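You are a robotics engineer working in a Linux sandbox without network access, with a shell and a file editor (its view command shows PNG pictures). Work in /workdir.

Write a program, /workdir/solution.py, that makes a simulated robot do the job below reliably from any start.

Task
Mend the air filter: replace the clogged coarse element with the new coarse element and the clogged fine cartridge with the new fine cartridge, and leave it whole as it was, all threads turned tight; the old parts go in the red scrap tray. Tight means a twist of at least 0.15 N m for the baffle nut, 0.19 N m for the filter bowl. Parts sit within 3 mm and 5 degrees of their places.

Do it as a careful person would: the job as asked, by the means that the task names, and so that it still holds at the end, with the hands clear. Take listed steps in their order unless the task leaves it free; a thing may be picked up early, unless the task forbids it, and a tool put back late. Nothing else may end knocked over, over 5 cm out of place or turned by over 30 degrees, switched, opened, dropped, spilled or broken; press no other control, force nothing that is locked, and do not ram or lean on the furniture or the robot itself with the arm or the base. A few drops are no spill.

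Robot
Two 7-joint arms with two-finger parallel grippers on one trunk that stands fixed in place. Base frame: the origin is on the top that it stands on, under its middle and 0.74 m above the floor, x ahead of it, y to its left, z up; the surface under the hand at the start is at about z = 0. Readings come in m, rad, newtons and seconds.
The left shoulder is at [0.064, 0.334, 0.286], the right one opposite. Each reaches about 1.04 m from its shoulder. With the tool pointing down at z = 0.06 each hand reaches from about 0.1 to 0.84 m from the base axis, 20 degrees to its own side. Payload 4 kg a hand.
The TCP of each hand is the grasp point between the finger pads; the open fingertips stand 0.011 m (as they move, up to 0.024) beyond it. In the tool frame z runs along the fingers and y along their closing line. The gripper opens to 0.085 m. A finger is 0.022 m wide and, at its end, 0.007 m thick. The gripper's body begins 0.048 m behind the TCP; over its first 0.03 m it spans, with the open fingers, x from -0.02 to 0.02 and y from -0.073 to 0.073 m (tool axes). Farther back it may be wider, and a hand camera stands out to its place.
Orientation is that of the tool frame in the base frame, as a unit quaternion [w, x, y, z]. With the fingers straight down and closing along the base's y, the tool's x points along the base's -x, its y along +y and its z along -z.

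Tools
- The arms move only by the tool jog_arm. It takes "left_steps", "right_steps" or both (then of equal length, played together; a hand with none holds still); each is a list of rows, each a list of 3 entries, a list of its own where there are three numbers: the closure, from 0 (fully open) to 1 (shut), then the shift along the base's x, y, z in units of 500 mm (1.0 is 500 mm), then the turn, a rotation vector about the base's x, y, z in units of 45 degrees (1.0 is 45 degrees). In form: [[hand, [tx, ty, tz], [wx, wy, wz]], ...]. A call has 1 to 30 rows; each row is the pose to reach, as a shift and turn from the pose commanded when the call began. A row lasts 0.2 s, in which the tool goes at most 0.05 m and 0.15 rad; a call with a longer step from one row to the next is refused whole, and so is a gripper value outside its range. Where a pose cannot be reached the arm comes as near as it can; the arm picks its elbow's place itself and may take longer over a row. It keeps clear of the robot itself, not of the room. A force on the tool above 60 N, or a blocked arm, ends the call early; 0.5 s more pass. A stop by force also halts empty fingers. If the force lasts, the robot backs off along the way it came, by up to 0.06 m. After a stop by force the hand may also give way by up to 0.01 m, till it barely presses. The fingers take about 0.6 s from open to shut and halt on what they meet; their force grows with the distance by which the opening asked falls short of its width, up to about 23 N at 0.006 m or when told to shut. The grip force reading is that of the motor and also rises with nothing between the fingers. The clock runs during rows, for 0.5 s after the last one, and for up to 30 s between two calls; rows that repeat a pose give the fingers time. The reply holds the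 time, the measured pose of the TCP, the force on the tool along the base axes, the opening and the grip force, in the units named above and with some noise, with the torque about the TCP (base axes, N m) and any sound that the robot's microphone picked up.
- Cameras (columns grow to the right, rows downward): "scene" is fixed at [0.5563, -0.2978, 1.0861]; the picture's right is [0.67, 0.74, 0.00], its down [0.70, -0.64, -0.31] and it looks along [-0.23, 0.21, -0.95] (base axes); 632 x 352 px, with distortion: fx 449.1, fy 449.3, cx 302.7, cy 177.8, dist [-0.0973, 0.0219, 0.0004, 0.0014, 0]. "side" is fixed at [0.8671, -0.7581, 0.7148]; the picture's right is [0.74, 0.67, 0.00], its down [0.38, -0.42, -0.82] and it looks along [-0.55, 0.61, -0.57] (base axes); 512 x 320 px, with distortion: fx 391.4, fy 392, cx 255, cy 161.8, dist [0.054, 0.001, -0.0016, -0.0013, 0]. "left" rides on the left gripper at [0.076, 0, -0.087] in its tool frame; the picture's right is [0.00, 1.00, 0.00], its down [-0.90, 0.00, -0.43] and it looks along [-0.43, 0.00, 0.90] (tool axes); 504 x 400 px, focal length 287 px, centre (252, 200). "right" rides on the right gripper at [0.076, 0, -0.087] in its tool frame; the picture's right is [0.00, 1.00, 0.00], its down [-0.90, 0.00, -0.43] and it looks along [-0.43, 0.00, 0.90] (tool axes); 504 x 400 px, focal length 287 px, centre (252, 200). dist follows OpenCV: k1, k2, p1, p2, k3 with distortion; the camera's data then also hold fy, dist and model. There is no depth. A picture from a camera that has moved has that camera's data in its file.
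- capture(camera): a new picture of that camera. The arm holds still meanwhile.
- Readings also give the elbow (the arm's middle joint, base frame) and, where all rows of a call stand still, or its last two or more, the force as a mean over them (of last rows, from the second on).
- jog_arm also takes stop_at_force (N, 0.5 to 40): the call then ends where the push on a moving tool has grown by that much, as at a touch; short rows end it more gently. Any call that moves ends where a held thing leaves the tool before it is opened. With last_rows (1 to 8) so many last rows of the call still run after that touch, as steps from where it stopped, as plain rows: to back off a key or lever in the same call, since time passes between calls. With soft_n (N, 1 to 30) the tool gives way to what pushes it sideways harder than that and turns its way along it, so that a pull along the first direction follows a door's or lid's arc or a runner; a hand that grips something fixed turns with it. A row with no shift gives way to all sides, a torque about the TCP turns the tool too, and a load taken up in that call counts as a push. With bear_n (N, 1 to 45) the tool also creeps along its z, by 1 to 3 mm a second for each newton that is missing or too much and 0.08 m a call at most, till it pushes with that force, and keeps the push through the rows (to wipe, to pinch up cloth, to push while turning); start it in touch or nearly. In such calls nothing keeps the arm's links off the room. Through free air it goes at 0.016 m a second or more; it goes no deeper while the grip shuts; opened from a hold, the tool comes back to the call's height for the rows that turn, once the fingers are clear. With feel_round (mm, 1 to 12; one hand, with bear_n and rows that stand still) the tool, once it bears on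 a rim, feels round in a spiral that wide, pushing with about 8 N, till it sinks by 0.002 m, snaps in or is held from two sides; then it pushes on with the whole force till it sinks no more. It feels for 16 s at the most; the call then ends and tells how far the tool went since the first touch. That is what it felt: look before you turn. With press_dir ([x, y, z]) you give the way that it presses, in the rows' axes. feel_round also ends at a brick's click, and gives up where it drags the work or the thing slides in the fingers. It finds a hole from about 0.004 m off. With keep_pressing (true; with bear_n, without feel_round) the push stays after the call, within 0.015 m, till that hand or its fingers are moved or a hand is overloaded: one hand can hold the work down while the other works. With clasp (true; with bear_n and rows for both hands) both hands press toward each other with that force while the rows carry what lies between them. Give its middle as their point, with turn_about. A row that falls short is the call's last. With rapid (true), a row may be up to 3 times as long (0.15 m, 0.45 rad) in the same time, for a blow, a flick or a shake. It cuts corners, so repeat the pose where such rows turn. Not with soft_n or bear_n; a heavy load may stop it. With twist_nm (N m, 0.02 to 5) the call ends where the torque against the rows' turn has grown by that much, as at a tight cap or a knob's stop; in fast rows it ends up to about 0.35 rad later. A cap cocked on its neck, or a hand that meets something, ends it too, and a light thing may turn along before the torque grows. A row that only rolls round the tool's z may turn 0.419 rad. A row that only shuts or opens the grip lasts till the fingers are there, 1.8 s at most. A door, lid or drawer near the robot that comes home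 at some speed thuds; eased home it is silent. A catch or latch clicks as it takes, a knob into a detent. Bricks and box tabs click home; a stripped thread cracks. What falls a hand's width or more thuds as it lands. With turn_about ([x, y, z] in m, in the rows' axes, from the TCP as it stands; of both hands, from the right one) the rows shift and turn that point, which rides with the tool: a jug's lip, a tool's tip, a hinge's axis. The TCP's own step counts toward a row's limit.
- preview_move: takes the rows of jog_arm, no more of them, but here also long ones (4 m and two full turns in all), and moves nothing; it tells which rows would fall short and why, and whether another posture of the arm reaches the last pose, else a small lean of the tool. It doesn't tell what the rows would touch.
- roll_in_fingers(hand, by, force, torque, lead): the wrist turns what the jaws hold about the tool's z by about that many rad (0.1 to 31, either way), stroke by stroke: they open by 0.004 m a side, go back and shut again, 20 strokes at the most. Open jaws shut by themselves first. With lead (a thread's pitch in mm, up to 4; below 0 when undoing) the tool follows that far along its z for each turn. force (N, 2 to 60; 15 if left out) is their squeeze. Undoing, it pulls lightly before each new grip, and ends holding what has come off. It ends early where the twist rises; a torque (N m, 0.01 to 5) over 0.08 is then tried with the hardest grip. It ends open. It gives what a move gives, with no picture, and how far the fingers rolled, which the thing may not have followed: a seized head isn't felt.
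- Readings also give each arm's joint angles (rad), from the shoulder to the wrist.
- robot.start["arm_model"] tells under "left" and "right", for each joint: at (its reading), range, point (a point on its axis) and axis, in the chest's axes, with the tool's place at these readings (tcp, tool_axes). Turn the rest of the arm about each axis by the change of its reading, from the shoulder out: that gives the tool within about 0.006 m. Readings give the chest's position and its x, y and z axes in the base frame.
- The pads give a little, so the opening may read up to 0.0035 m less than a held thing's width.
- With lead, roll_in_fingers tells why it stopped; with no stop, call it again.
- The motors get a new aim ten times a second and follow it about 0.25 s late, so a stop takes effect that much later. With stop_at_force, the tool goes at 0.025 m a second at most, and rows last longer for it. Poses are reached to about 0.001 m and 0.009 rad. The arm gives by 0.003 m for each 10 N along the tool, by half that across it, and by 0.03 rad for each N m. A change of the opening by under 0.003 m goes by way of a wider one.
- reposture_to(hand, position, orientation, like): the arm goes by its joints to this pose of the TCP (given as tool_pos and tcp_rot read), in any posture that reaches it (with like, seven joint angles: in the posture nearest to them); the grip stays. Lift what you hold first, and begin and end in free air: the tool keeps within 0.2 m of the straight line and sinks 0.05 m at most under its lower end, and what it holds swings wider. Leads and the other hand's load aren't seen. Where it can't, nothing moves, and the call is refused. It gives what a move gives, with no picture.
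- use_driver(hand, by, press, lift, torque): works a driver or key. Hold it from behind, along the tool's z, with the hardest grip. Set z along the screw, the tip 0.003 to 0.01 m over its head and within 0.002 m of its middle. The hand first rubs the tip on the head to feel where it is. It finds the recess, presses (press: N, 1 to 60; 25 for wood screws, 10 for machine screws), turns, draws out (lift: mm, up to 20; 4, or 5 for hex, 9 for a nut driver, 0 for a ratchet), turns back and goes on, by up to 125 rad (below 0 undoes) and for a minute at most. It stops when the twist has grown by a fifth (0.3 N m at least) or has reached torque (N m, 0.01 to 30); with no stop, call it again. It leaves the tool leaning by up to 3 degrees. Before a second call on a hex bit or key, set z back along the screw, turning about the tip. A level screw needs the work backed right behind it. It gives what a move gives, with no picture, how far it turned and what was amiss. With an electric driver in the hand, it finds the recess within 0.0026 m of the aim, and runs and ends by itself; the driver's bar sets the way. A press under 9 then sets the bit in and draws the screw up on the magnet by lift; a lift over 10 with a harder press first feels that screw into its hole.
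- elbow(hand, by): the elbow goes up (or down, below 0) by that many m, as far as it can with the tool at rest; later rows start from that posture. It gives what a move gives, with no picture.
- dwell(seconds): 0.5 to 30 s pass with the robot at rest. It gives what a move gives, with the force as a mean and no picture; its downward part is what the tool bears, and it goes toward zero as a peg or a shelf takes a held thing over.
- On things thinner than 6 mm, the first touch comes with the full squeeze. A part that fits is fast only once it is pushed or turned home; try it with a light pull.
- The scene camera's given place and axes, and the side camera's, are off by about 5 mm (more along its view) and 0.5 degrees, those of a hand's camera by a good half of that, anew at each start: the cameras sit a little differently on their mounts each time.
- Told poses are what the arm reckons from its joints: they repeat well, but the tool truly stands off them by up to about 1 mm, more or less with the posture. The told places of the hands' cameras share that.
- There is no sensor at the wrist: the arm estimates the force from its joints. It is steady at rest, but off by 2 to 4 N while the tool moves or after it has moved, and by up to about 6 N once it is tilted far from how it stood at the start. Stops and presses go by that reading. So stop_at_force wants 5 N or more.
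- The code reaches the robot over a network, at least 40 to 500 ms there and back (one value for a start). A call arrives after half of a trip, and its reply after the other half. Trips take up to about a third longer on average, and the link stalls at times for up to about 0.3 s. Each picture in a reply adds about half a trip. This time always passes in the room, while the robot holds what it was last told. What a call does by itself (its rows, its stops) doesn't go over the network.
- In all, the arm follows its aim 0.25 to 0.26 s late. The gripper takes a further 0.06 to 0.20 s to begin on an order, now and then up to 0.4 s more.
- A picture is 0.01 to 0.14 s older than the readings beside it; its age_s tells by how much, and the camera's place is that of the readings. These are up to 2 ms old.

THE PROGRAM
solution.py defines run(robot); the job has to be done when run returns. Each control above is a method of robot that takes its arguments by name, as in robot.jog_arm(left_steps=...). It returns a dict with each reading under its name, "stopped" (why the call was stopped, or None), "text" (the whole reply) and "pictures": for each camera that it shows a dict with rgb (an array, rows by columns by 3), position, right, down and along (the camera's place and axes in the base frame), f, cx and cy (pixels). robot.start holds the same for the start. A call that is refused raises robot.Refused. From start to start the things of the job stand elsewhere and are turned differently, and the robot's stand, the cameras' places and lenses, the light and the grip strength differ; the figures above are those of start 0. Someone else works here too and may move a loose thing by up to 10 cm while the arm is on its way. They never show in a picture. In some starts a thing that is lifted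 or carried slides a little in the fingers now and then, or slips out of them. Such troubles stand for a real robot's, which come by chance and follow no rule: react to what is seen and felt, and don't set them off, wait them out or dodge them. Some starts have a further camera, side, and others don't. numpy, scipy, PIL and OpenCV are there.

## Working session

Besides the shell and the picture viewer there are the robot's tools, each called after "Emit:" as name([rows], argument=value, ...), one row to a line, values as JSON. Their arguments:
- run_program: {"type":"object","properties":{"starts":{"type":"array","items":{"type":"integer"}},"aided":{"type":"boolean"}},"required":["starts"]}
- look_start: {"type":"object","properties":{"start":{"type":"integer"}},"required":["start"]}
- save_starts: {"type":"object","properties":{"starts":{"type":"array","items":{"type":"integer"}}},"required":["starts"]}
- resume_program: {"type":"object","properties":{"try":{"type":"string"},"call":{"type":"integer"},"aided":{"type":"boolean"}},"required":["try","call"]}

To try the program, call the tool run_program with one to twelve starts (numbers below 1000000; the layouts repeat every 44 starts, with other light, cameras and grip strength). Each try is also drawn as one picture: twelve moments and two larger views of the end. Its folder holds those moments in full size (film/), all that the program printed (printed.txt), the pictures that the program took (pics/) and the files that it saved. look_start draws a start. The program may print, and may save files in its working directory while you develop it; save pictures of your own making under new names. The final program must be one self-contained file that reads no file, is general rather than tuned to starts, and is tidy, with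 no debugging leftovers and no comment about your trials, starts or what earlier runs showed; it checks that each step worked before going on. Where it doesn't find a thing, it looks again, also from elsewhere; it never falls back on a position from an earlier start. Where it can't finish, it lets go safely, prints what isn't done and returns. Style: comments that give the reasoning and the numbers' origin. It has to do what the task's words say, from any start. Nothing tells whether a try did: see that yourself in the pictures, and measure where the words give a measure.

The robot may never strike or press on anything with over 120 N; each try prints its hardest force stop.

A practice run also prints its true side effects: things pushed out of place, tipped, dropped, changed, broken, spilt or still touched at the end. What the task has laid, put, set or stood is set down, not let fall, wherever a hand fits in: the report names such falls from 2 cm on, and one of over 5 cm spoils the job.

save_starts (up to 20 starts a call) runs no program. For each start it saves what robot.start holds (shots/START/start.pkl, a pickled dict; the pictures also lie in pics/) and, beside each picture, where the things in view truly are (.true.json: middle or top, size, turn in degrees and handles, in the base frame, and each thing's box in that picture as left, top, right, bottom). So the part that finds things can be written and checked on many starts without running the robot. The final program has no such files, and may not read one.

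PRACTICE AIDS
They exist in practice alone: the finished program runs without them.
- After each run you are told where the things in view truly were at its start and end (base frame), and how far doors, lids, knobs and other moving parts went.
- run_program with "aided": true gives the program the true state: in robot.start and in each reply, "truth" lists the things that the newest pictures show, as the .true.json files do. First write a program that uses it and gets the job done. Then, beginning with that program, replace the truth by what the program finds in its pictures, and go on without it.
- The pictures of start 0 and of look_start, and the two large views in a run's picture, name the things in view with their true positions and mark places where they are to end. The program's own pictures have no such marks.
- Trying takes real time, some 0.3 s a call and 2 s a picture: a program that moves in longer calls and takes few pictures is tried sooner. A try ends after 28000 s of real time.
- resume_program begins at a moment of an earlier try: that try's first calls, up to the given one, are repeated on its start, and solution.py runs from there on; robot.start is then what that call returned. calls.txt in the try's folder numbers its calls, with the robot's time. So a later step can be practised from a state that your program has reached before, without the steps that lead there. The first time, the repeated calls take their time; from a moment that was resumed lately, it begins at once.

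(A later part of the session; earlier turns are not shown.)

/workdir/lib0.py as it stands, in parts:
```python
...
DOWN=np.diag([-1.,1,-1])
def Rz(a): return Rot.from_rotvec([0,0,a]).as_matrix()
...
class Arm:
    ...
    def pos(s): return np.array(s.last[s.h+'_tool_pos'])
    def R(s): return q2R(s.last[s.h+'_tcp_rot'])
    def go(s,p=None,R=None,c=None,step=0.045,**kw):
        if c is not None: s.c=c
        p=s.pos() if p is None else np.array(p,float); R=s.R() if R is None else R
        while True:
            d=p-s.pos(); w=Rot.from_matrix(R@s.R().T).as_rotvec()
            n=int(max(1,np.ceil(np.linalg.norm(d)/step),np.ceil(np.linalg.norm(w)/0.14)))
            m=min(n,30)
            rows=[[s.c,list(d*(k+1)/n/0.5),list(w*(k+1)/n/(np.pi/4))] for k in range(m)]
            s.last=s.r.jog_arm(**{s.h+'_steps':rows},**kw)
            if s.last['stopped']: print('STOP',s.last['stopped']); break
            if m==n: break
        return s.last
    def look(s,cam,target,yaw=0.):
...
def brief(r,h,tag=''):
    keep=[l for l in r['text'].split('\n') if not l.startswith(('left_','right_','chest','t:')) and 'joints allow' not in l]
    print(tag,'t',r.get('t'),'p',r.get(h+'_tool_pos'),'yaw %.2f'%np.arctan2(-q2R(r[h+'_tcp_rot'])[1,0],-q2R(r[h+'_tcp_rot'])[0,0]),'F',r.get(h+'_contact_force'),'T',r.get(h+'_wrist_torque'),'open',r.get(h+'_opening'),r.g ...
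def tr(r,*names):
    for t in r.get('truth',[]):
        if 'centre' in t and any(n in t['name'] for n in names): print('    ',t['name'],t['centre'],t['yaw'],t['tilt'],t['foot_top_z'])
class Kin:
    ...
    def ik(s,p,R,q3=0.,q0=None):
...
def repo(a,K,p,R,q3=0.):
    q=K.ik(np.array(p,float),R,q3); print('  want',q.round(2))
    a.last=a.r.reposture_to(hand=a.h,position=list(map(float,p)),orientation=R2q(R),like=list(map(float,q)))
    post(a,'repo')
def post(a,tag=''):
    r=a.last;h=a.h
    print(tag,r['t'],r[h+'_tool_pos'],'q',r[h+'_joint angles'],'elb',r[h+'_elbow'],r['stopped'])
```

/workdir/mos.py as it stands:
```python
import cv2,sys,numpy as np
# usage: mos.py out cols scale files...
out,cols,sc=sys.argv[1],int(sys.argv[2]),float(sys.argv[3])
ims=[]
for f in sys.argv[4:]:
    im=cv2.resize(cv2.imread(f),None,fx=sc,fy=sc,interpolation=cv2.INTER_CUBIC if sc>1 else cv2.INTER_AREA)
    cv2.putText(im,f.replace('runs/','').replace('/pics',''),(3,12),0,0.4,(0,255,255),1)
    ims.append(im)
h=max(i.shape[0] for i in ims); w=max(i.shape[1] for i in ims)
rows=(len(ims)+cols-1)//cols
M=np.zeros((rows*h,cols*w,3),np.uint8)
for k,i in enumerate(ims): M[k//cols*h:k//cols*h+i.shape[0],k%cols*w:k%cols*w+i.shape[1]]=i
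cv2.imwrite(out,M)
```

Emit:
run_program(starts=[0], aided=true)

```text
start 0: the program ran to its end; ended at 47 s after 17 calls; force stops 0; side effects: none; picture: runs/007_start0/film.png
truly, at the start (base frame, m): new coarse element middle [0.127, 0.036, 0.017], turned 44.0 degrees; new fine cartridge middle [0.232, -0.195, 0.028], turned -66.0 degrees; baffle nut middle [0.318, -0.1, 0.102], turned 0.0 degrees; filter bowl middle [0.318, -0.1, 0.109], turned 0.0 degrees; filter bowl middle [0.422, -0.1, 0.109], turned 0.0 degrees; clogged coarse element middle [0.318, -0.1, 0.079], turned 0.0 degrees; clogged fine cartridge middle [0.422, -0.1, 0.09], turned 0.0 degrees; red scrap tray top [0.63, -0.095, 0.004], turned 0.0 degrees; filter leaflet middle [0.405, 0.147, 0.133], turned -6.0 degrees; red scrap tray middle [0.63, -0.095, 0.018], turned 0.0 degrees
truly, at the end (base frame, m): new coarse element middle [0.127, 0.036, 0.017], turned 44.0 degrees; new fine cartridge middle [0.232, -0.195, 0.028], turned -66.0 degrees; baffle nut middle [0.318, -0.1, 0.102], turned 0.0 degrees; filter bowl middle [0.318, -0.1, 0.109], turned 0.0 degrees; filter bowl middle [0.422, -0.1, 0.109], turned 0.0 degrees; clogged coarse element middle [0.318, -0.1, 0.079], turned 0.0 degrees; clogged fine cartridge middle [0.422, -0.1, 0.09], turned 0.0 degrees; red scrap tray top [0.63, -0.095, 0.004], turned 0.0 degrees; filter leaflet middle [0.405, 0.147, 0.133], turned -6.0 degrees; red scrap tray middle [0.63, -0.095, 0.018], turned 0.0 degrees
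5 3.01]
repo 2.7 [0.4192, 0.2802, 0.4198] q [0.126, 0.119, -0.009, 1.37, -0.002, 1.655, 3.005] elb [0.1101, 0.3291, 0.704] None
  want [ 0.72  0.16  0.    1.88 -0.    1.1  -2.29]
repo 6.9 [0.3175, -0.0997, 0.2506] q [0.77, 0.154, 0.049, 1.885, -0.009, 1.105, -2.288] elb [0.11, -0.2888, 0.7019] None
down 8.3 [0.3179, -0.1007, 0.1794] q [0.719, 0.257, -0.003, 2.021, 0.0, 0.867, -2.297] elb [0.1441, -0.2639, 0.693] None
+ 11.5 [0.3183, -0.0996, 0.1798] q [0.49, 0.276, -0.29, 2.009, 0.103, 0.873, -0.902] elb [0.1621, -0.2819, 0.6912] None
0 14.8 [0.3186, -0.1001, 0.1803] q [0.733, 0.253, 0.014, 2.021, -0.005, 0.866, -2.288] elb [0.1419, -0.2632, 0.6929] None
+ 18.0 [0.3176, -0.0998, 0.1801] q [0.503, 0.269, -0.271, 2.014, 0.091, 0.867, -0.894] elb [0.1589, -0.2819, 0.6921] None
0 21.3 [0.3179, -0.1003, 0.1794] q [0.747, 0.251, 0.028, 2.028, -0.007, 0.857, -2.292] elb [0.1401, -0.263, 0.6931] None
+ 24.6 [0.3184, -0.0998, 0.1804] q [0.515, 0.271, -0.257, 2.011, 0.089, 0.873, -0.885] elb [0.159, -0.2802, 0.6921] None
0 27.9 [0.318, -0.1, 0.18] q [0.757, 0.253, 0.04, 2.021, -0.014, 0.866, -2.285] elb [0.1401, -0.261, 0.6931] None
up 29.5 [0.3171, -0.1007, 0.3005] q [0.759, 0.103, 0.04, 1.773, -0.005, 1.264, -2.293] elb [0.0953, -0.304, 0.704] None
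near 31.3 [0.3188, -0.2502, 0.2991] q [0.527, -0.077, 0.222, 1.958, 0.012, 1.257, -1.885] elb [0.036, -0.35, 0.7049] None
far 34.0 [0.6, -0.0992, 0.2996] q [0.485, 0.709, 0.209, 0.855, -0.136, 1.593, -1.902] elb [0.3059, -0.206, 0.604] None
elbow 35.3 [0.5998, -0.0993, 0.3003] q [0.485, 0.705, 0.209, 0.86, -0.136, 1.587, -1.902] elb [0.3038, -0.2069, 0.606] None
 t 35.3 p [0.5998, -0.0993, 0.3003] yaw 1.57 F [0.8, -0.3, -1.0] T [0.01, 0.21, -0.08] open 0.0851 0.0 j7 -1.902 stop None ['right hand out of reach, approached as far as the arm can: row 1']
  want [ 0.72  0.16  0.    1.88 -0.    1.1  -2.29]
repo 39.1 [0.3179, -0.0998, 0.2504] q [0.756, 0.154, 0.04, 1.885, -0.01, 1.103, -2.278] elb [0.1111, -0.2898, 0.7019] None
  want [ 0.72  0.16  0.    1.88 -0.    1.1  -0.79]
repo 44.7 [0.3179, -0.0999, 0.2498] q [0.677, 0.161, -0.059, 1.88, 0.016, 1.105, -0.812] elb [0.115, -0.292, 0.7012] None
  want [ 0.72  0.22  0.    1.98 -0.    0.93 -0.79]
repo 46.4 [0.3179, -0.1001, 0.1998] q [0.723, 0.225, -0.007, 1.983, 0.007, 0.939, -0.803] elb [0.1339, -0.272, 0.6958] None
right hand would fall short: row 7 (row 7: the arm would meet the robot's body; short by 0.057 m and 0.0 rad; another posture of the arm reaches the last pose)
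```

```bash
cd /workdir; cat lib0.py > solution.py; cat >> solution.py <<'E'
def run(robot):
    L=Arm(robot,'left'); R=Arm(robot,'right'); h='right'
    KL=Kin(robot.start,'left'); KR=Kin(robot.start,'right')
    cap=lambda: robot.capture(camera='right')
    repo(L,KL,[0.42,0.28,0.42],DOWN)
    Y=lambda a: Rz(a)@DOWN
    def undo(name,lead,force):
        for k in range(4):
            R.last=r=robot.roll_in_fingers(hand=h,by=-20.0,lead=-lead,force=force); brief(r,h,'roll'); post(R)
            tr(cap(),name)
            if r['stopped']: break
        R.c=1
    def fine(p,Rr=None):
        for k in range(3):
            R.go(p,Rr)
            if np.abs(R.pos()-p).max()<0.0004: break
    def putdown(xy,z,name):
        R.go([*R.pos()[:2],0.24]); tr(cap(),name); R.go([*xy,0.24],Y(np.pi)); R.go([*xy,z+0.006]); brief(R.last,h)
        R.go([*xy,z-0.006],stop_at_force=6); brief(R.last,h,'touch'); R.go(c=0); R.go([*xy,0.24]); tr(cap(),name)
    for x,spot in ((0.318,(0.34,-0.3)),(0.422,(0.48,-0.3))):
        repo(R,KR,[x,-0.1,0.24],Y(np.pi))
        fine([x,-0.1,0.116],Y(np.pi))
        undo('bowl',2,25)
        putdown(spot,0.054,'bowl')
    for a in (np.pi/2,np.pi):
        repo(R,KR,[0.318,-0.1,0.16],Y(a)); cap()
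    R.go([0.318,-0.1,0.13],c=0.4)
    fine([0.318,-0.1,0.108],Y(np.pi)); cap()
    undo('nut',1,20)
    putdown((0.41,-0.22),0.012,'nut')
    R.go([0.318,-0.1,0.15]); cap()
    fine([0.318,-0.1,0.09],Y(np.pi)); cap()
    R.go(c=1); brief(R.last,h); cap()
    R.go([0.318,-0.1,0.15],step=0.02); brief(R.last,h); tr(cap(),'coarse')
E
```

```text
(no output)
```

Emit:
run_program(starts=[0], aided=true)

```text
start 0: the program ran to its end; ended at 334 s after 59 calls; force stops 1, the hardest at 63 N; side effects: none; picture: runs/008_start0/film.png
truly, at the start (base frame, m): new coarse element middle [0.127, 0.036, 0.017], turned 44.0 degrees; new fine cartridge middle [0.232, -0.195, 0.028], turned -66.0 degrees; baffle nut middle [0.318, -0.1, 0.102], turned 0.0 degrees; filter bowl middle [0.318, -0.1, 0.109], turned 0.0 degrees; filter bowl middle [0.422, -0.1, 0.109], turned 0.0 degrees; clogged coarse element middle [0.318, -0.1, 0.079], turned 0.0 degrees; clogged fine cartridge middle [0.422, -0.1, 0.09], turned 0.0 degrees; red scrap tray top [0.63, -0.095, 0.004], turned 0.0 degrees; filter leaflet middle [0.405, 0.147, 0.133], turned -6.0 degrees; red scrap tray middle [0.63, -0.095, 0.018], turned 0.0 degrees
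truly, at the end (base frame, m): new coarse element middle [0.127, 0.036, 0.017], turned 44.0 degrees; new fine cartridge middle [0.232, -0.195, 0.028], turned -66.0 degrees; baffle nut middle [0.318, -0.1, 0.102], turned 0.0 degrees; filter bowl middle [0.424, -0.216, 0.025], turned 90.0 degrees; filter bowl middle [0.537, -0.268, 0.025], turned -15.0 degrees; clogged coarse element middle [0.318, -0.1, 0.079], turned 0.0 degrees; clogged fine cartridge middle [0.422, -0.1, 0.09], turned 0.0 degrees; red scrap tray top [0.63, -0.095, 0.004], turned 0.0 degrees; filter leaflet middle [0.405, 0.147, 0.133], turned -6.0 degrees; red scrap tray middle [0.63, -0.095, 0.018], turned 0.0 degrees
stopped in row 8 (right hand): the held thing left the tool; the commanded pose is now the measured one
STOP stopped in row 2 (right hand): the held thing left the tool; the commanded pose is now the measured one
STOP stopped in row 1 (right hand): the held thing left the tool; the commanded pose is now the measured one
roll t 304.9 p [0.3183, -0.0995, 0.1461] yaw -1.56 F [-0.4, 0.4, -0.2] T [0.16, -0.12, 0.18] open 0.0488 22.6 j7 0.463 stop the grip shut on nothing ['stops so far: 2, the hardest at 63 N', 'fingers rolled: -4.712', 'strokes: 2', 'stopped: the grip shut on nothing']
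 304.9 [0.3183, -0.0995, 0.1461] q [0.185, 0.419, -0.712, 2.047, 0.379, 0.812, 0.463] elb [0.2261, -0.3061, 0.6719] the grip shut on nothing
     baffle nut [0.318, -0.1, 0.102] 0.0 0 [0.096, 0.109]
     baffle nut [0.318, -0.1, 0.102] 0.0 0 [0.096, 0.109]
 t 313.8 p [0.4117, -0.2195, 0.0265] yaw 3.14 F [0.7, 0.6, 21.4] T [0.02, 0.27, 0.18] open 0.0477 19.9 j7 -0.63 stop None ['stops so far: 2, the hardest at 63 N']
STOP stopped in row 1 (right hand): the force on the tool changed by as much as was asked; the commanded pose now lies on the row's line, as far along as the tool got
touch t 315.3 p [0.4105, -0.2199, 0.024] yaw 3.14 F [-0.3, -0.4, 0.9] T [0.24, 0.02, -0.03] open 0.0472 19.6 j7 -0.63 stop stopped in row 1 (right hand): the force on the tool changed by as much as was asked; the commanded pose now lies on the row's line, as far along as the tool got ['stops so far: 2, the hardest at 63 N', "stopped in row 1 (right hand): the force on the tool changed by as much as was asked; the commanded pose now lies on the row's line, as far along as the tool got"]
     baffle nut [0.318, -0.1, 0.102] 0.0 0 [0.096, 0.109]
 t 329.5 p [0.3182, -0.1, 0.0893] yaw 3.14 F [0.9, -1.4, 0.0] T [0.69, 0.19, 0.05] open 0.0416 22.8 j7 -1.056 stop None ['stops so far: 2, the hardest at 63 N']
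STOP stopped in row 4 (right hand): the held thing left the tool; the commanded pose is now the measured one
 t 332.6 p [0.3184, -0.1005, 0.1511] yaw 3.14 F [0.8, -0.9, -0.8] T [0.26, 0.33, -0.15] open 0.0 12.2 j7 -0.953 stop stopped in row 4 (right hand): the held thing left the tool; the commanded pose is now the measured one ['stops so far: 2, the hardest at 63 N', 'stopped in row 4 (right hand): the held thing left the tool; the commanded pose is now the measured one']
     new coarse element [0.127, 0.036, 0.017] 44.0 0 [0.0, 0.034]
     clogged coarse element [0.318, -0.1, 0.079] 0.0 0 [0.062, 0.096]
```

```bash
cd /workdir; cut -c1-260 $(ls -d runs/* | tail -1)/printed.txt
```

```text
  want [0.13 0.12 0.   1.37 0.   1.65 3.01]
repo 2.7 [0.4192, 0.2802, 0.4198] q [0.126, 0.119, -0.009, 1.37, -0.002, 1.655, 3.005] elb [0.1101, 0.3291, 0.704] None
  want [ 0.72  0.17  0.    1.91 -0.    1.07 -0.72]
repo 9.5 [0.318, -0.1001, 0.2403] q [0.75, 0.168, 0.031, 1.902, -0.007, 1.073, -0.717] elb [0.115, -0.2858, 0.7009] None
roll t 83.8 p [0.3181, -0.1001, 0.1218] yaw 1.59 F [0.6, 1.0, 0.5] T [0.01, 0.06, 0.08] open 0.0712 0.2 j7 2.957 stop None ['fingers rolled: -14.155', 'strokes: 6']
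 83.8 [0.3181, -0.1001, 0.1218] q [-0.141, 0.904, -1.433, 2.082, 1.009, 1.154, 2.957] elb [0.3821, -0.387, 0.551] None
     filter bowl [0.318, -0.1, 0.113] 92.0 0 [0.066, 0.16]
     filter bowl [0.422, -0.1, 0.109] 0.0 0 [0.062, 0.156]
roll t 135.4 p [0.3524, -0.0794, 0.128] yaw -0.03 F [-0.3, 1.2, -0.8] T [0.14, 0.13, -0.1] open 0.0 19.2 j7 1.719 stop the grip shut on nothing ['fingers rolled: -2.531', 'strokes: 3', 'stopped: the grip shut on nothing']
 135.4 [0.3524, -0.0794, 0.128] q [0.033, 0.658, -1.005, 1.95, 0.696, 0.934, 1.719] elb [0.3131, -0.33, 0.6221] the grip shut on nothing
     filter bowl [0.318, -0.1, 0.113] 87.0 0 [0.066, 0.16]
     filter bowl [0.422, -0.1, 0.109] 0.0 0 [0.062, 0.156]
     filter bowl [0.318, -0.1, 0.113] 87.0 0 [0.066, 0.16]
     filter bowl [0.422, -0.1, 0.109] 0.0 0 [0.062, 0.156]
 t 146.5 p [0.3404, -0.2991, 0.0598] yaw -3.14 F [0.4, 0.0, 0.9] T [0.32, -0.04, 0.11] open 0.0 18.3 j7 -0.553 stop None []
touch t 148.0 p [0.3394, -0.3011, 0.0486] yaw -3.14 F [1.5, -0.2, 0.5] T [0.17, 0.31, 0.11] open 0.0 18.5 j7 -0.578 stop None []
     filter bowl [0.318, -0.1, 0.113] 87.0 0 [0.066, 0.16]
     filter bowl [0.422, -0.1, 0.109] 0.0 0 [0.062, 0.156]
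  want [ 0.56  0.35  0.    1.66 -0.    1.14 -0.56]
repo 156.6 [0.4214, -0.1002, 0.2396] q [0.545, 0.349, -0.023, 1.656, 0.007, 1.136, -0.567] elb [0.1862, -0.2601, 0.6809] None
roll t 228.2 p [0.4225, -0.1005, 0.125] yaw 1.21 F [0.7, 0.6, -0.2] T [0.15, 0.22, -0.2] open 0.048 22.4 j7 2.96 stop it has come off its thread and is still held ['fingers rolled: -13.806', 'strokes: 6', 'stopped: it has come off its thread and is still held'
 228.2 [0.4225, -0.1005, 0.125] q [-0.134, 0.873, -1.208, 1.81, 0.913, 1.148, 2.96] elb [0.374, -0.3822, 0.561] it has come off its thread and is still held
     filter bowl [0.318, -0.1, 0.113] 87.0 0 [0.066, 0.16]
     filter bowl [0.422, -0.101, 0.118] 71.0 0 [0.071, 0.165]
     filter bowl [0.318, -0.1, 0.113] 87.0 0 [0.066, 0.16]
     filter bowl [0.422, -0.1, 0.233] 71.0 0 [0.186, 0.28]
 t 234.9 p [0.4357, -0.1573, 0.2167] yaw 1.57 F [-0.4, 0.0, -0.3] T [0.12, -0.05, 0.03] open 0.048 22.3 j7 3.061 stop None ['right hand out of reach, approached as far as the arm can: row 1 (row 1: joint 6, 7 at its end (1 is at the shoulder); short by 0.011 m
touch t 236.8 p [0.4385, -0.168, 0.2027] yaw 1.56 F [0.8, 0.5, 0.6] T [0.05, 0.33, 0.23] open 0.048 22.4 j7 3.061 stop None ['right hand out of reach, approached as far as the arm can: row 1 (row 1: joint 6, 7 at its end (1 is at the shoulder); short by 0.019 
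     filter bowl [0.318, -0.1, 0.113] 87.0 0 [0.066, 0.16]
     filter bowl [0.44, -0.263, 0.025] -33.0 92 [-0.003, 0.054]
  want [ 0.72  0.29  0.    2.05 -0.    0.8  -2.29]
repo 249.7 [0.251, -0.119, 0.1441] q [0.328, 0.763, -1.065, 1.908, 0.646, 1.401, 0.279] elb [0.3339, -0.2461, 0.594] stopped (right hand): the force on the tool passed its limit at 63 N (the readings are from after the stop); the commanded pose is now the meas
  want [ 0.72  0.29  0.    2.05 -0.    0.8  -0.72]
repo 253.4 [0.2609, -0.0587, 0.1262] q [0.613, 0.527, -0.51, 1.923, 0.332, 0.99, -0.288] elb [0.2351, -0.2152, 0.651] stopped (right hand): the arm was blocked (hand on something outside); the commanded pose is now the measured one
STOP stopped in row 8 (right hand): the held thing left the tool; the commanded pose is now the measured one
STOP stopped in row 2 (right hand): the held thing left the tool; the commanded pose is now the measured one
STOP stopped in row 1 (right hand): the held thing left the tool; the commanded pose is now the measured one
roll t 304.9 p [0.3183, -0.0995, 0.1461] yaw -1.56 F [-0.4, 0.4, -0.2] T [0.16, -0.12, 0.18] open 0.0488 22.6 j7 0.463 stop the grip shut on nothing ['stops so far: 2, the hardest at 63 N', 'fingers rolled: -4.712', 'strokes: 2', 'stopped: the grip shut on not
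 304.9 [0.3183, -0.0995, 0.1461] q [0.185, 0.419, -0.712, 2.047, 0.379, 0.812, 0.463] elb [0.2261, -0.3061, 0.6719] the grip shut on nothing
     baffle nut [0.318, -0.1, 0.102] 0.0 0 [0.096, 0.109]
     baffle nut [0.318, -0.1, 0.102] 0.0 0 [0.096, 0.109]
 t 313.8 p [0.4117, -0.2195, 0.0265] yaw 3.14 F [0.7, 0.6, 21.4] T [0.02, 0.27, 0.18] open 0.0477 19.9 j7 -0.63 stop None ['stops so far: 2, the hardest at 63 N']
STOP stopped in row 1 (right hand): the force on the tool changed by as much as was asked; the commanded pose now lies on the row's line, as far along as the tool got
touch t 315.3 p [0.4105, -0.2199, 0.024] yaw 3.14 F [-0.3, -0.4, 0.9] T [0.24, 0.02, -0.03] open 0.0472 19.6 j7 -0.63 stop stopped in row 1 (right hand): the force on the tool changed by as much as was asked; the commanded pose now lies on the row's line, as f
     baffle nut [0.318, -0.1, 0.102] 0.0 0 [0.096, 0.109]
 t 329.5 p [0.3182, -0.1, 0.0893] yaw 3.14 F [0.9, -1.4, 0.0] T [0.69, 0.19, 0.05] open 0.0416 22.8 j7 -1.056 stop None ['stops so far: 2, the hardest at 63 N']
STOP stopped in row 4 (right hand): the held thing left the tool; the commanded pose is now the measured one
 t 332.6 p [0.3184, -0.1005, 0.1511] yaw 3.14 F [0.8, -0.9, -0.8] T [0.26, 0.33, -0.15] open 0.0 12.2 j7 -0.953 stop stopped in row 4 (right hand): the held thing left the tool; the commanded pose is now the measured one ['stops so far: 2, the hardest at 63 N'
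     new coarse element [0.127, 0.036, 0.017] 44.0 0 [0.0, 0.034]
     clogged coarse element [0.318, -0.1, 0.079] 0.0 0 [0.062, 0.096]
```

```bash
cd /workdir; python3 - <<'E'
s=open('lib0.py').read()
s=s.replace("if s.last['stopped']: print('STOP',s.last['stopped']); break","if s.last['stopped']:\n                if 'stop_at_force' not in kw: raise RuntimeError(s.last['stopped'])\n                break")
s=s.replace("q=K.ik(np.array(p,float),R,q3); print('  want',q.round(2))","q=K.ik(np.array(p,float),R,q3)").replace("    post(a,'repo')\n","    if a.last['stopped']: raise RuntimeError(a.last['stopped'])\n")
s=s.replace("and 'joints allow' not in l]","and 'joints allow' not in l and 'stopped' not in l and 'stops so' not in l]").replace("'stop',r['stopped']","'stop',(r['stopped'] or '')[:90]")
s+='''
Y=lambda a: Rz(a)@DOWN
def yaw(R): return np.arctan2(-R[1,0],-R[0,0])
def fine(a,p,Rr=None):
    for k in range(3):
        a.go(p,Rr)
        if np.abs(a.pos()-p).max()<0.0004: break
def rows_to(a,seq,**kw):
    """seq: (closure,dxyz,dyaw)"""
    rows=[[c,[float(x)/0.5 for x in d],[0,0,float(w)/(np.pi/4)]] for c,d,w in seq]
    a.last=a.r.jog_arm(**{a.h+'_steps':rows},**kw); a.c=seq[-1][0]; return a.last
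def clos(w): return 1-w/0.085
'''
open('lib0.py','w').write(s)
E
cat lib0.py > solution.py; cat >> solution.py <<'E'
def run(robot):
    L=Arm(robot,'left'); R=Arm(robot,'right'); h='right'
    KL=Kin(robot.start,'left'); KR=Kin(robot.start,'right')
    cap=lambda: robot.capture(camera='right')
    repo(L,KL,[0.42,0.28,0.42],DOWN)
    def undo(name,lead,w,S=2.4,n=6):
        z0=0
        for k in range(14):
            dz=lead*1e-3*S/2/np.pi
            r=rows_to(R,[(1,[0,0,0],0)]); 
            r=rows_to(R,[(1,[0,0,dz*(i+1)/n],S*(i+1)/n) for i in range(n)]); brief(r,h,'turn')
            if r['stopped']: raise RuntimeError
            z=R.pos()[2]
            r=rows_to(R,[(1,[0,0,0.003],0)]*3); brief(r,h,'pull')
            tr(cap(),name)
            if r[h+'_contact_force'][2]>-4 : break
            rows_to(R,[(1,[0,0,-0.003],0)])
            rows_to(R,[(clos(w+0.01),[0,0,0],0)]+[(clos(w+0.01),[0,0,0],-S*(i+1)/n) for i in range(n)])
    def putdown(xy,z,name):
        R.go([*R.pos()[:2],0.22]); R.go([*xy,0.22],Y(np.pi)); R.go([*xy,z+0.006]); brief(R.last,h)
        R.go([*xy,z-0.01],stop_at_force=6); brief(R.last,h,'touch'); R.go(c=0); R.go([*xy,0.22]); tr(cap(),name)
    for x,spot in ((0.318,(0.34,-0.3)),(0.422,(0.48,-0.3))):
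        repo(R,KR,[x,-0.1,0.22],Y(np.pi-0.6))
        fine(R,[x,-0.1,0.116],Y(np.pi-0.6))
        undo('bowl',2,0.05)
        putdown(spot,0.054,'bowl')
    for a in (np.pi/2,np.pi):
        repo(R,KR,[0.318,-0.1,0.18],Y(a)); cap()
    R.go([0.318,-0.1,0.13],Y(np.pi-0.6),c=0.4)
    fine(R,[0.318,-0.1,0.110]); cap()
    undo('nut',1,0.031)
    putdown((0.41,-0.22),0.014,'nut')
    R.go([0.318,-0.1,0.15]); cap()
    fine(R,[0.318,-0.1,0.092],Y(np.pi)); cap()
    R.go(c=1); brief(R.last,h); cap()
    R.go([0.318,-0.1,0.15],step=0.02); brief(R.last,h); tr(cap(),'coarse')
E
```

```text
(no output)
```

Emit:
run_program(starts=[0], aided=true)

```text
start 0: the program crashed; ended at 380 s after 196 calls; force stops 0; side effects: fl baffle is still touched; picture: runs/009_start0/film.png
truly, at the start (base frame, m): new coarse element middle [0.127, 0.036, 0.017], turned 44.0 degrees; new fine cartridge middle [0.232, -0.195, 0.028], turned -66.0 degrees; baffle nut middle [0.318, -0.1, 0.102], turned 0.0 degrees; filter bowl middle [0.318, -0.1, 0.109], turned 0.0 degrees; filter bowl middle [0.422, -0.1, 0.109], turned 0.0 degrees; clogged coarse element middle [0.318, -0.1, 0.079], turned 0.0 degrees; clogged fine cartridge middle [0.422, -0.1, 0.09], turned 0.0 degrees; red scrap tray top [0.63, -0.095, 0.004], turned 0.0 degrees; filter leaflet middle [0.405, 0.147, 0.133], turned -6.0 degrees; red scrap tray middle [0.63, -0.095, 0.018], turned 0.0 degrees
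truly, at the end (base frame, m): new coarse element middle [0.127, 0.036, 0.017], turned 44.0 degrees; new fine cartridge middle [0.232, -0.195, 0.028], turned -66.0 degrees; baffle nut middle [0.318, -0.1, 0.108], turned 129.0 degrees; filter bowl middle [0.34, -0.3, 0.047], turned 3.0 degrees; filter bowl middle [0.48, -0.299, 0.047], turned 1.0 degrees; clogged coarse element middle [0.318, -0.1, 0.079], turned 0.0 degrees; clogged fine cartridge middle [0.422, -0.1, 0.09], turned 0.0 degrees; red scrap tray top [0.63, -0.095, 0.004], turned 0.0 degrees; filter leaflet middle [0.405, 0.147, 0.133], turned -6.0 degrees; red scrap tray middle [0.63, -0.095, 0.018], turned 0.0 degrees
0 0 [0.1, 0.113]
turn t 312.2 p [0.3182, -0.1001, 0.1146] yaw -1.34 F [-4.4, 1.5, 0.2] T [0.01, 0.21, 0.11] open 0.0307 22.5 j7 -0.084 stop  []
pull t 313.8 p [0.3182, -0.1001, 0.1147] yaw -1.34 F [-3.3, 2.8, -9.1] T [0.1, 0.24, 0.12] open 0.0307 23.0 j7 -0.075 stop  []
     baffle nut [0.318, -0.1, 0.107] 73.0 0 [0.1, 0.113]
turn t 324.1 p [0.3182, -0.1008, 0.1148] yaw -1.34 F [-4.5, -3.4, 1.5] T [0.01, 0.36, 0.16] open 0.0301 23.2 j7 -0.082 stop  []
pull t 325.8 p [0.3183, -0.1008, 0.1149] yaw -1.34 F [-3.4, -2.1, -5.8] T [0.12, 0.26, 0.11] open 0.0301 23.4 j7 -0.073 stop  []
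     baffle nut [0.318, -0.1, 0.107] -150.0 0 [0.101, 0.114]
turn t 335.6 p [0.3181, -0.1006, 0.1151] yaw -1.34 F [-4.2, -2.3, 0.3] T [0.15, 0.16, -0.01] open 0.0307 22.8 j7 -0.079 stop  []
pull t 337.3 p [0.3181, -0.1007, 0.1152] yaw -1.35 F [1.6, -1.6, -7.2] T [0.29, 0.08, -0.11] open 0.0307 22.7 j7 -0.079 stop  []
     baffle nut [0.318, -0.1, 0.107] -12.0 0 [0.101, 0.114]
turn t 347.1 p [0.318, -0.1005, 0.116] yaw -1.35 F [-0.5, -2.3, 1.4] T [-0.07, 0.51, -0.03] open 0.0304 22.8 j7 -0.082 stop  []
pull t 348.7 p [0.318, -0.1005, 0.116] yaw -1.35 F [2.6, -1.5, -6.6] T [0.09, 0.34, 0.03] open 0.0304 22.6 j7 -0.08 stop  []
     baffle nut [0.318, -0.1, 0.108] 124.0 0 [0.101, 0.114]
 t 359.6 p [0.4087, -0.2195, 0.022] yaw 3.14 F [-1.4, 0.2, 7.0] T [0.07, 0.08, 0.04] open 0.0416 0.2 j7 -0.473 stop  []
touch t 361.0 p [0.4089, -0.2183, 0.0232] yaw -3.14 F [-1.0, 1.9, 5.4] T [0.04, -0.01, -0.05] open 0.032 1.3 j7 -0.475 stop stopped in row 1 (right hand): the force on the tool changed by as much as was asked; the  []
     baffle nut [0.318, -0.1, 0.108] 124.0 0 [0.101, 0.114]
 t 376.8 p [0.3175, -0.1003, 0.092] yaw -3.14 F [0.7, 0.4, -0.3] T [0.15, 0.31, 0.06] open 0.0384 23.0 j7 -0.909 stop  []
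Traceback (most recent call last):
  File "solution.py", line 124, in run
    R.go([0.318,-0.1,0.15],step=0.02); brief(R.last,h); tr(cap(),'coarse')
    ~~~~^^^^^^^^^^^^^^^^^^^^^^^^^^^^^
  File "solution.py", line 25, in go
    if 'stop_at_force' not in kw: raise RuntimeError(s.last['stopped'])
                                  ^^^^^^^^^^^^^^^^^^^^^^^^^^^^^^^^^^^^^
RuntimeError: stopped in row 3 (right hand): the held thing left the tool; the commanded pose is now the measured one
```

```bash
cd /workdir; cut -c1-200 $(ls -d runs/* | tail -1)/printed.txt | head -60
```

```text
turn t 14.1 p [0.318, -0.1003, 0.1168] yaw -1.34 F [0.1, -1.1, 0.1] T [0.12, 0.28, 0.01] open 0.0488 22.5 j7 0.037 stop  []
pull t 15.8 p [0.318, -0.1004, 0.1168] yaw -1.35 F [1.0, 0.4, -9.4] T [0.29, 0.2, 0.01] open 0.0488 23.1 j7 0.037 stop  []
     filter bowl [0.318, -0.1, 0.11] 138.0 0 [0.063, 0.157]
     filter bowl [0.422, -0.1, 0.109] 0.0 0 [0.062, 0.156]
turn t 25.6 p [0.3181, -0.1003, 0.1179] yaw -1.34 F [-2.8, -1.0, -0.9] T [0.17, 0.29, 0.0] open 0.0488 22.6 j7 0.038 stop  []
pull t 27.2 p [0.3181, -0.1004, 0.1179] yaw -1.34 F [-1.9, -0.3, -6.4] T [0.22, 0.3, -0.08] open 0.0488 22.5 j7 0.038 stop  []
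     filter bowl [0.318, -0.1, 0.111] -85.0 0 [0.064, 0.158]
     filter bowl [0.422, -0.1, 0.109] 0.0 0 [0.062, 0.156]
turn t 37.1 p [0.3183, -0.1006, 0.1187] yaw -1.34 F [-4.2, 0.8, -1.6] T [-0.2, 0.1, -0.11] open 0.048 22.9 j7 0.047 stop  []
pull t 38.8 p [0.3183, -0.1006, 0.1188] yaw -1.34 F [-3.0, 2.5, -7.1] T [-0.17, 0.1, -0.06] open 0.048 22.4 j7 0.045 stop  []
     filter bowl [0.318, -0.1, 0.111] 53.0 0 [0.064, 0.158]
     filter bowl [0.422, -0.1, 0.109] 0.0 0 [0.062, 0.156]
turn t 48.5 p [0.318, -0.1006, 0.1192] yaw -1.34 F [-4.3, -1.0, -0.6] T [0.18, 0.03, 0.1] open 0.0488 22.8 j7 0.042 stop  []
pull t 50.1 p [0.318, -0.1006, 0.1192] yaw -1.34 F [-3.2, 0.7, -8.6] T [0.26, 0.01, 0.11] open 0.0488 22.3 j7 0.044 stop  []
     filter bowl [0.318, -0.1, 0.112] -169.0 0 [0.065, 0.159]
     filter bowl [0.422, -0.1, 0.109] 0.0 0 [0.062, 0.156]
turn t 59.9 p [0.318, -0.1002, 0.1202] yaw -1.34 F [-3.6, -0.3, -0.2] T [0.13, 0.34, -0.05] open 0.0488 22.4 j7 0.042 stop  []
pull t 61.5 p [0.318, -0.1002, 0.1202] yaw -1.34 F [-3.4, 1.2, -8.5] T [0.21, 0.2, 0.05] open 0.0483 22.0 j7 0.044 stop  []
     filter bowl [0.318, -0.1, 0.113] -31.0 0 [0.066, 0.16]
     filter bowl [0.422, -0.1, 0.109] 0.0 0 [0.062, 0.156]
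turn t 71.8 p [0.3187, -0.1003, 0.1212] yaw -1.34 F [-3.9, -1.7, -0.2] T [0.01, 0.26, 0.16] open 0.0483 22.7 j7 0.054 stop  []
pull t 73.4 p [0.3183, -0.1, 0.1239] yaw -1.35 F [0.4, 0.2, -0.8] T [0.1, 0.08, -0.07] open 0.0483 22.5 j7 0.051 stop  []
     filter bowl [0.318, -0.1, 0.117] 106.0 0 [0.069, 0.164]
     filter bowl [0.422, -0.1, 0.109] 0.0 0 [0.062, 0.156]
 t 81.4 p [0.3399, -0.3002, 0.0598] yaw -3.14 F [0.2, 0.6, -0.6] T [0.05, -0.01, 0.16] open 0.0483 22.9 j7 -1.108 stop  []
touch t 82.9 p [0.3397, -0.3001, 0.0541] yaw -3.14 F [0.1, 0.8, 0.8] T [0.06, 0.05, 0.19] open 0.0483 23.0 j7 -1.129 stop stopped in row 1 (right hand): the force on the tool changed by as much as was
     filter bowl [0.34, -0.3, 0.047] 3.0 0 [0.0, 0.094]
     filter bowl [0.422, -0.1, 0.109] 0.0 0 [0.062, 0.156]
turn t 101.9 p [0.422, -0.0999, 0.1179] yaw -1.34 F [-0.9, -0.9, -0.6] T [0.27, 0.13, -0.01] open 0.0488 22.3 j7 0.384 stop  []
pull t 103.6 p [0.422, -0.0999, 0.1179] yaw -1.34 F [0.7, -0.4, -6.6] T [0.27, 0.11, 0.04] open 0.0488 22.3 j7 0.384 stop  []
     filter bowl [0.34, -0.3, 0.047] 3.0 0 [0.0, 0.094]
     filter bowl [0.422, -0.1, 0.11] 138.0 0 [0.063, 0.157]
turn t 113.5 p [0.422, -0.1005, 0.1188] yaw -1.35 F [-1.6, 1.4, -0.6] T [-0.27, -0.08, -0.05] open 0.0488 22.9 j7 0.377 stop  []
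pull t 115.1 p [0.422, -0.1005, 0.1189] yaw -1.35 F [-0.5, 2.1, -6.5] T [-0.16, -0.17, -0.03] open 0.0488 23.0 j7 0.379 stop  []
     filter bowl [0.34, -0.3, 0.047] 3.0 0 [0.0, 0.094]
     filter bowl [0.422, -0.1, 0.111] -85.0 0 [0.064, 0.158]
turn t 125.1 p [0.4222, -0.1004, 0.1191] yaw -1.34 F [-2.0, 1.8, -0.8] T [0.21, 0.34, -0.15] open 0.048 22.6 j7 0.38 stop  []
pull t 126.7 p [0.4221, -0.1005, 0.1191] yaw -1.34 F [-1.3, 3.4, -7.6] T [0.13, 0.11, 0.1] open 0.048 22.8 j7 0.386 stop  []
     filter bowl [0.34, -0.3, 0.047] 3.0 0 [0.0, 0.094]
     filter bowl [0.422, -0.1, 0.111] 53.0 0 [0.064, 0.158]
turn t 136.5 p [0.4219, -0.1007, 0.1199] yaw -1.34 F [-1.3, 2.1, -0.7] T [-0.12, 0.16, -0.09] open 0.0488 22.8 j7 0.387 stop  []
pull t 138.1 p [0.4219, -0.1007, 0.1199] yaw -1.34 F [-0.4, 3.3, -7.5] T [-0.02, 0.08, -0.14] open 0.0488 23.0 j7 0.389 stop  []
     filter bowl [0.34, -0.3, 0.047] 3.0 0 [0.0, 0.094]
     filter bowl [0.422, -0.1, 0.112] -170.0 0 [0.065, 0.159]
turn t 148.3 p [0.422, -0.1001, 0.1211] yaw -1.34 F [-4.0, 0.9, 0.0] T [0.01, -0.01, -0.03] open 0.0488 22.4 j7 0.389 stop  []
pull t 150.0 p [0.422, -0.1001, 0.1211] yaw -1.34 F [-2.5, 2.6, -6.7] T [0.07, -0.14, -0.05] open 0.0488 22.6 j7 0.391 stop  []
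     filter bowl [0.34, -0.3, 0.047] 3.0 0 [0.0, 0.094]
     filter bowl [0.422, -0.1, 0.113] -32.0 0 [0.066, 0.16]
turn t 160.1 p [0.4225, -0.1003, 0.1216] yaw -1.35 F [-2.5, 1.5, 0.3] T [-0.08, 0.02, 0.12] open 0.048 22.4 j7 0.391 stop  []
pull t 161.7 p [0.4226, -0.1003, 0.1244] yaw -1.34 F [0.1, 1.4, 0.4] T [0.02, 0.08, 0.01] open 0.048 22.4 j7 0.393 stop  []
     filter bowl [0.34, -0.3, 0.047] 3.0 0 [0.0, 0.094]
     filter bowl [0.422, -0.1, 0.116] 105.0 0 [0.069, 0.163]
 t 169.8 p [0.4795, -0.2996, 0.0609] yaw -3.13 F [1.2, 1.9, 3.1] T [0.0, 0.19, -0.01] open 0.0477 22.6 j7 -0.738 stop  []
touch t 171.4 p [0.4794, -0.2998, 0.0608] yaw -3.14 F [0.1, 0.8, 1.4] T [0.15, 0.22, 0.09] open 0.0477 22.1 j7 -0.735 stop stopped in row 1 (right hand): the force on the tool changed by as much as wa
     filter bowl [0.34, -0.3, 0.047] 3.0 0 [0.0, 0.094]
     filter bowl [0.48, -0.299, 0.047] 1.0 0 [0.0, 0.094]
turn t 197.7 p [0.318, -0.1003, 0.1108] yaw -1.34 F [-3.9, 0.0, 0.7] T [0.07, -0.06, 0.01] open 0.0307 23.0 j7 -0.093 stop  []
pull t 199.4 p [0.318, -0.1003, 0.1108] yaw -1.34 F [-2.8, 1.5, -5.9] T [0.16, -0.04, -0.01] open 0.0307 23.2 j7 -0.089 stop  []
     baffle nut [0.318, -0.1, 0.103] 138.0 0 [0.096, 0.109]
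turn t 209.1 p [0.3181, -0.1009, 0.1112] yaw -1.34 F [-5.9, -4.4, 0.8] T [-0.01, 0.07, -0.08] open 0.0304 22.3 j7 -0.091 stop  []
```

```bash
cd /workdir; d=runs/009_start0; sed -n '84,100p;176,186p' $d/calls.txt | tr '\n' ';'; ls $d/pics/*right.png | xargs -n1 basename | tr '\n' ' '; f=($(ls $d/pics/*right.png)); python3 mos.py v/a.png 3 1.3 ${f[1]} ${f[7]} ${f[15]} ${f[16]} ${f[17]} ${f[31]}
```

```text
84 168.0 s jog_arm;85 169.8 s jog_arm;86 171.4 s jog_arm;87 173.0 s jog_arm;88 174.9 s jog_arm;89 175.5 s capture;90 182.1 s reposture_to;91 182.6 s capture;92 188.6 s reposture_to;93 189.0 s capture;94 191.4 s jog_arm;95 192.7 s jog_arm;96 193.2 s capture;97 195.1 s jog_arm;98 197.7 s jog_arm;99 199.4 s jog_arm;100 200.0 s capture;176 347.1 s jog_arm;177 348.7 s jog_arm;178 349.2 s capture;179 350.8 s jog_arm;180 353.8 s jog_arm;181 355.6 s jog_arm;182 357.6 s jog_arm;183 359.6 s jog_arm;184 361.0 s jog_arm;185 362.6 s jog_arm;186 364.8 s jog_arm;000_right.png 009_right.png 017_right.png 025_right.png 032_right.png 040_right.png 048_right.png 058_right.png 068_right.png 076_right.png 084_right.png 091_right.png 098_right.png 106_right.png 114_right.png 117_right.png 119_right.png 123_right.png 127_right.png 134_right.png 141_right.png 148_right.png 155_right.png 162_right.png 168_right.png 175_right.png 182_right.png 189_right.png 195_right.png 202_right.png 209_right.png 215_right.png 225_right.png 227_right.png 231_right.png 234_right.png 
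```

View /workdir/v/a.png

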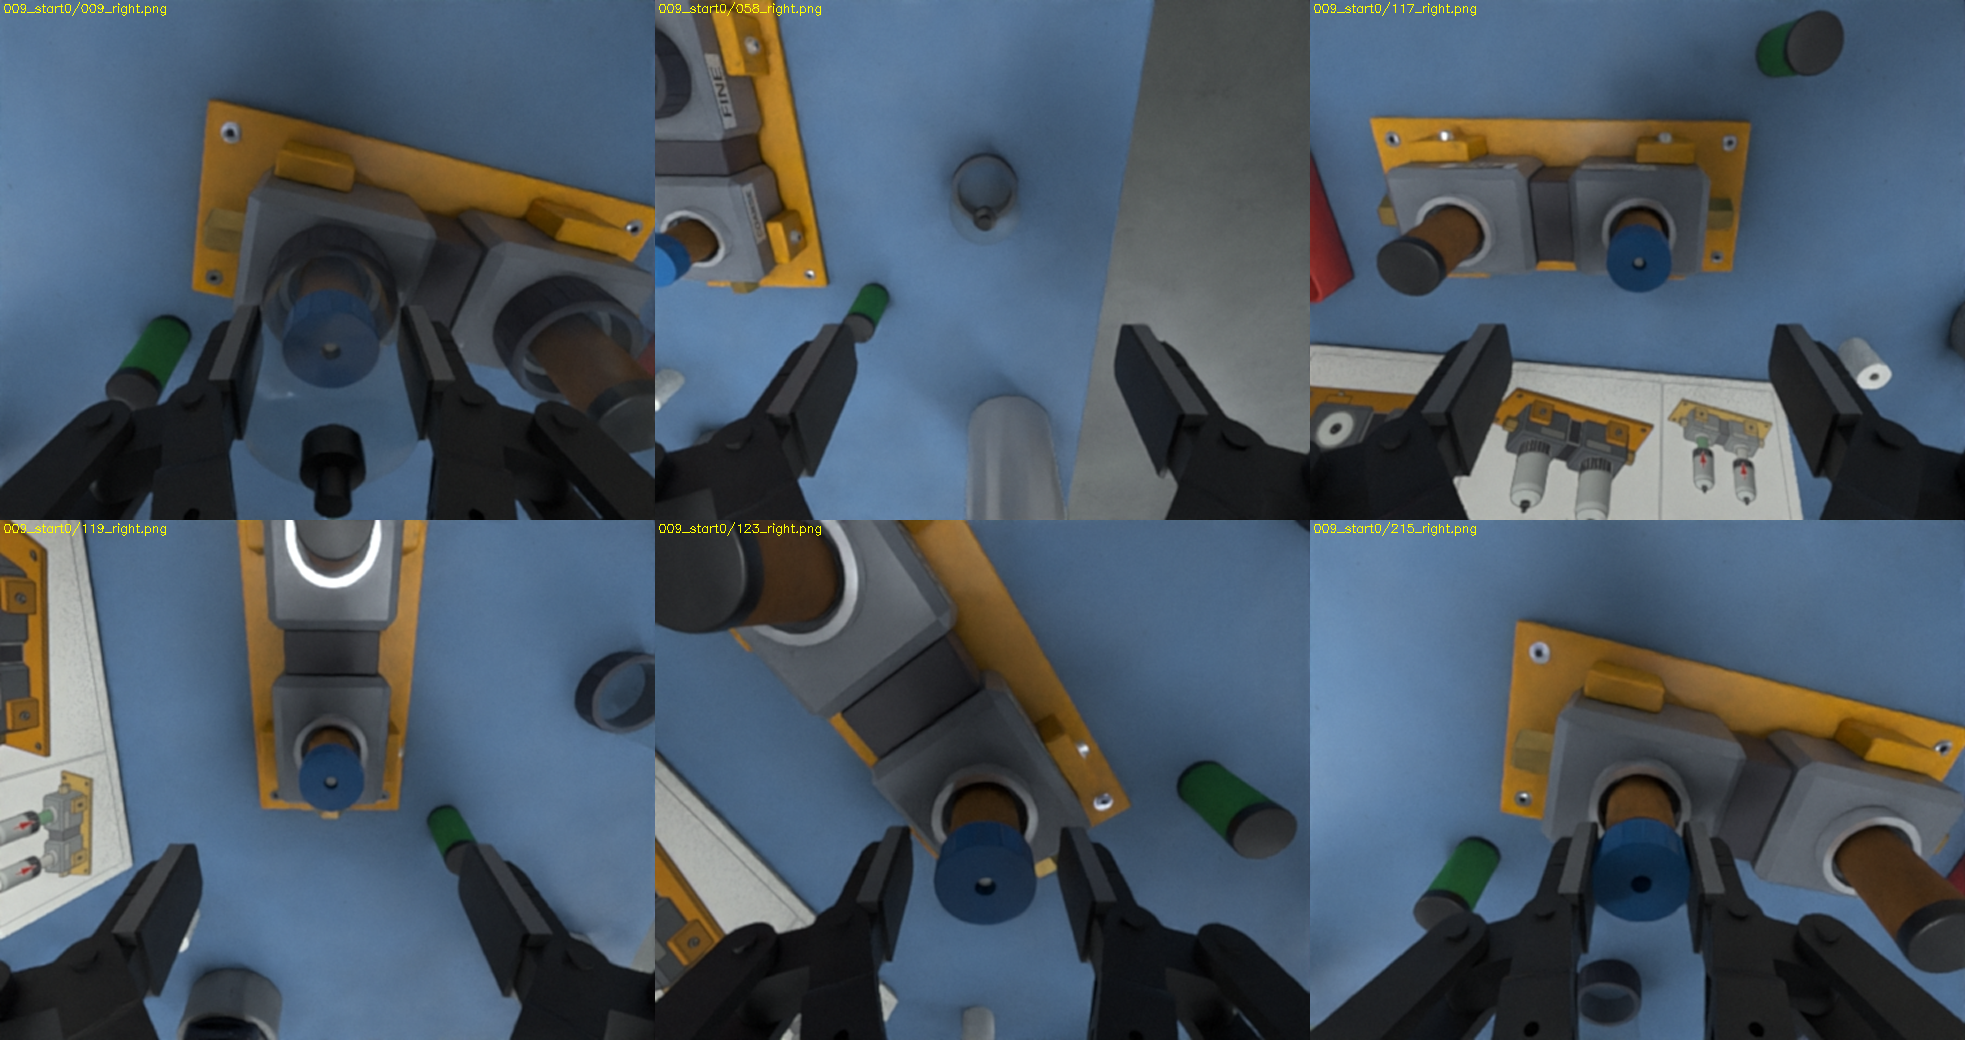

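```bash
cd /workdir; cat lib0.py > solution.py; cat >> solution.py <<'E'
def run(robot):
    L=Arm(robot,'left'); R=Arm(robot,'right'); h='right'
    KL=Kin(robot.start,'left') if 'arm_model' in robot.start else None
    print('model' , KL is not None, list(robot.start)[-6:])
    cap=lambda: robot.capture(camera='right')
    def undo(name,lead,w,S=2.4,n=6):
        for k in range(24):
            dz=lead*1e-3*S/2/np.pi
            r=rows_to(R,[(1,[0,0,0],0)]+[(1,[0,0,dz*(i+1)/n],S*(i+1)/n) for i in range(n)]); 
            if r['stopped']: raise RuntimeError
            z=R.pos()[2]
            r=rows_to(R,[(1,[0,0,0.003],0)]); print(k,r['t'],z,R.pos()[2]-z)
            if R.pos()[2]-z>0.0015 : break
            rows_to(R,[(1,[0,0,-0.003],0),(clos(w+0.008),[0,0,-0.003],0)]+[(clos(w+0.008),[0,0,-0.003],-S*(i+1)/n) for i in range(n)])
        tr(cap(),name)
    def putdown(xy,z,name):
        R.go([*R.pos()[:2],0.16]); cap(); R.go([*xy,0.16],Y(np.pi)); R.go([*xy,z+0.006]); brief(R.last,h)
        R.go([*xy,z-0.01],stop_at_force=6); brief(R.last,h,'touch'); R.go(c=0.4); R.go([*xy,0.16]); tr(cap(),name)
    undo('nut',1,0.031)
    putdown((0.41,-0.22),0.014,'nut')
    R.go([0.318,-0.1,0.15]); cap()
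    fine(R,[0.318,-0.1,0.092],Y(np.pi)); cap()
    R.go(c=1); brief(R.last,h); cap()
    R.go([0.318,-0.1,0.15],step=0.02); brief(R.last,h); tr(cap(),'coarse')
    R.go([0.6,-0.1,0.15]); R.go([0.6,-0.1,0.04]); R.go([0.6,-0.1,0.02],stop_at_force=6); brief(R.last,h,'touch'); R.go(c=0.4); R.go([0.6,-0.1,0.16]); tr(cap(),'coarse')
    R.go([0.422,-0.1,0.16]); cap()
    fine(R,[0.422,-0.1,0.104],Y(np.pi)); cap()
    R.go(c=1); brief(R.last,h); cap()
    for k in range(8):
        r=rows_to(R,[(1,[0,0,0.003],0)]*2); brief(r,h,'pull')
        if r['stopped']: break
    tr(cap(),'fine')
E
```

```text
(no output)
```

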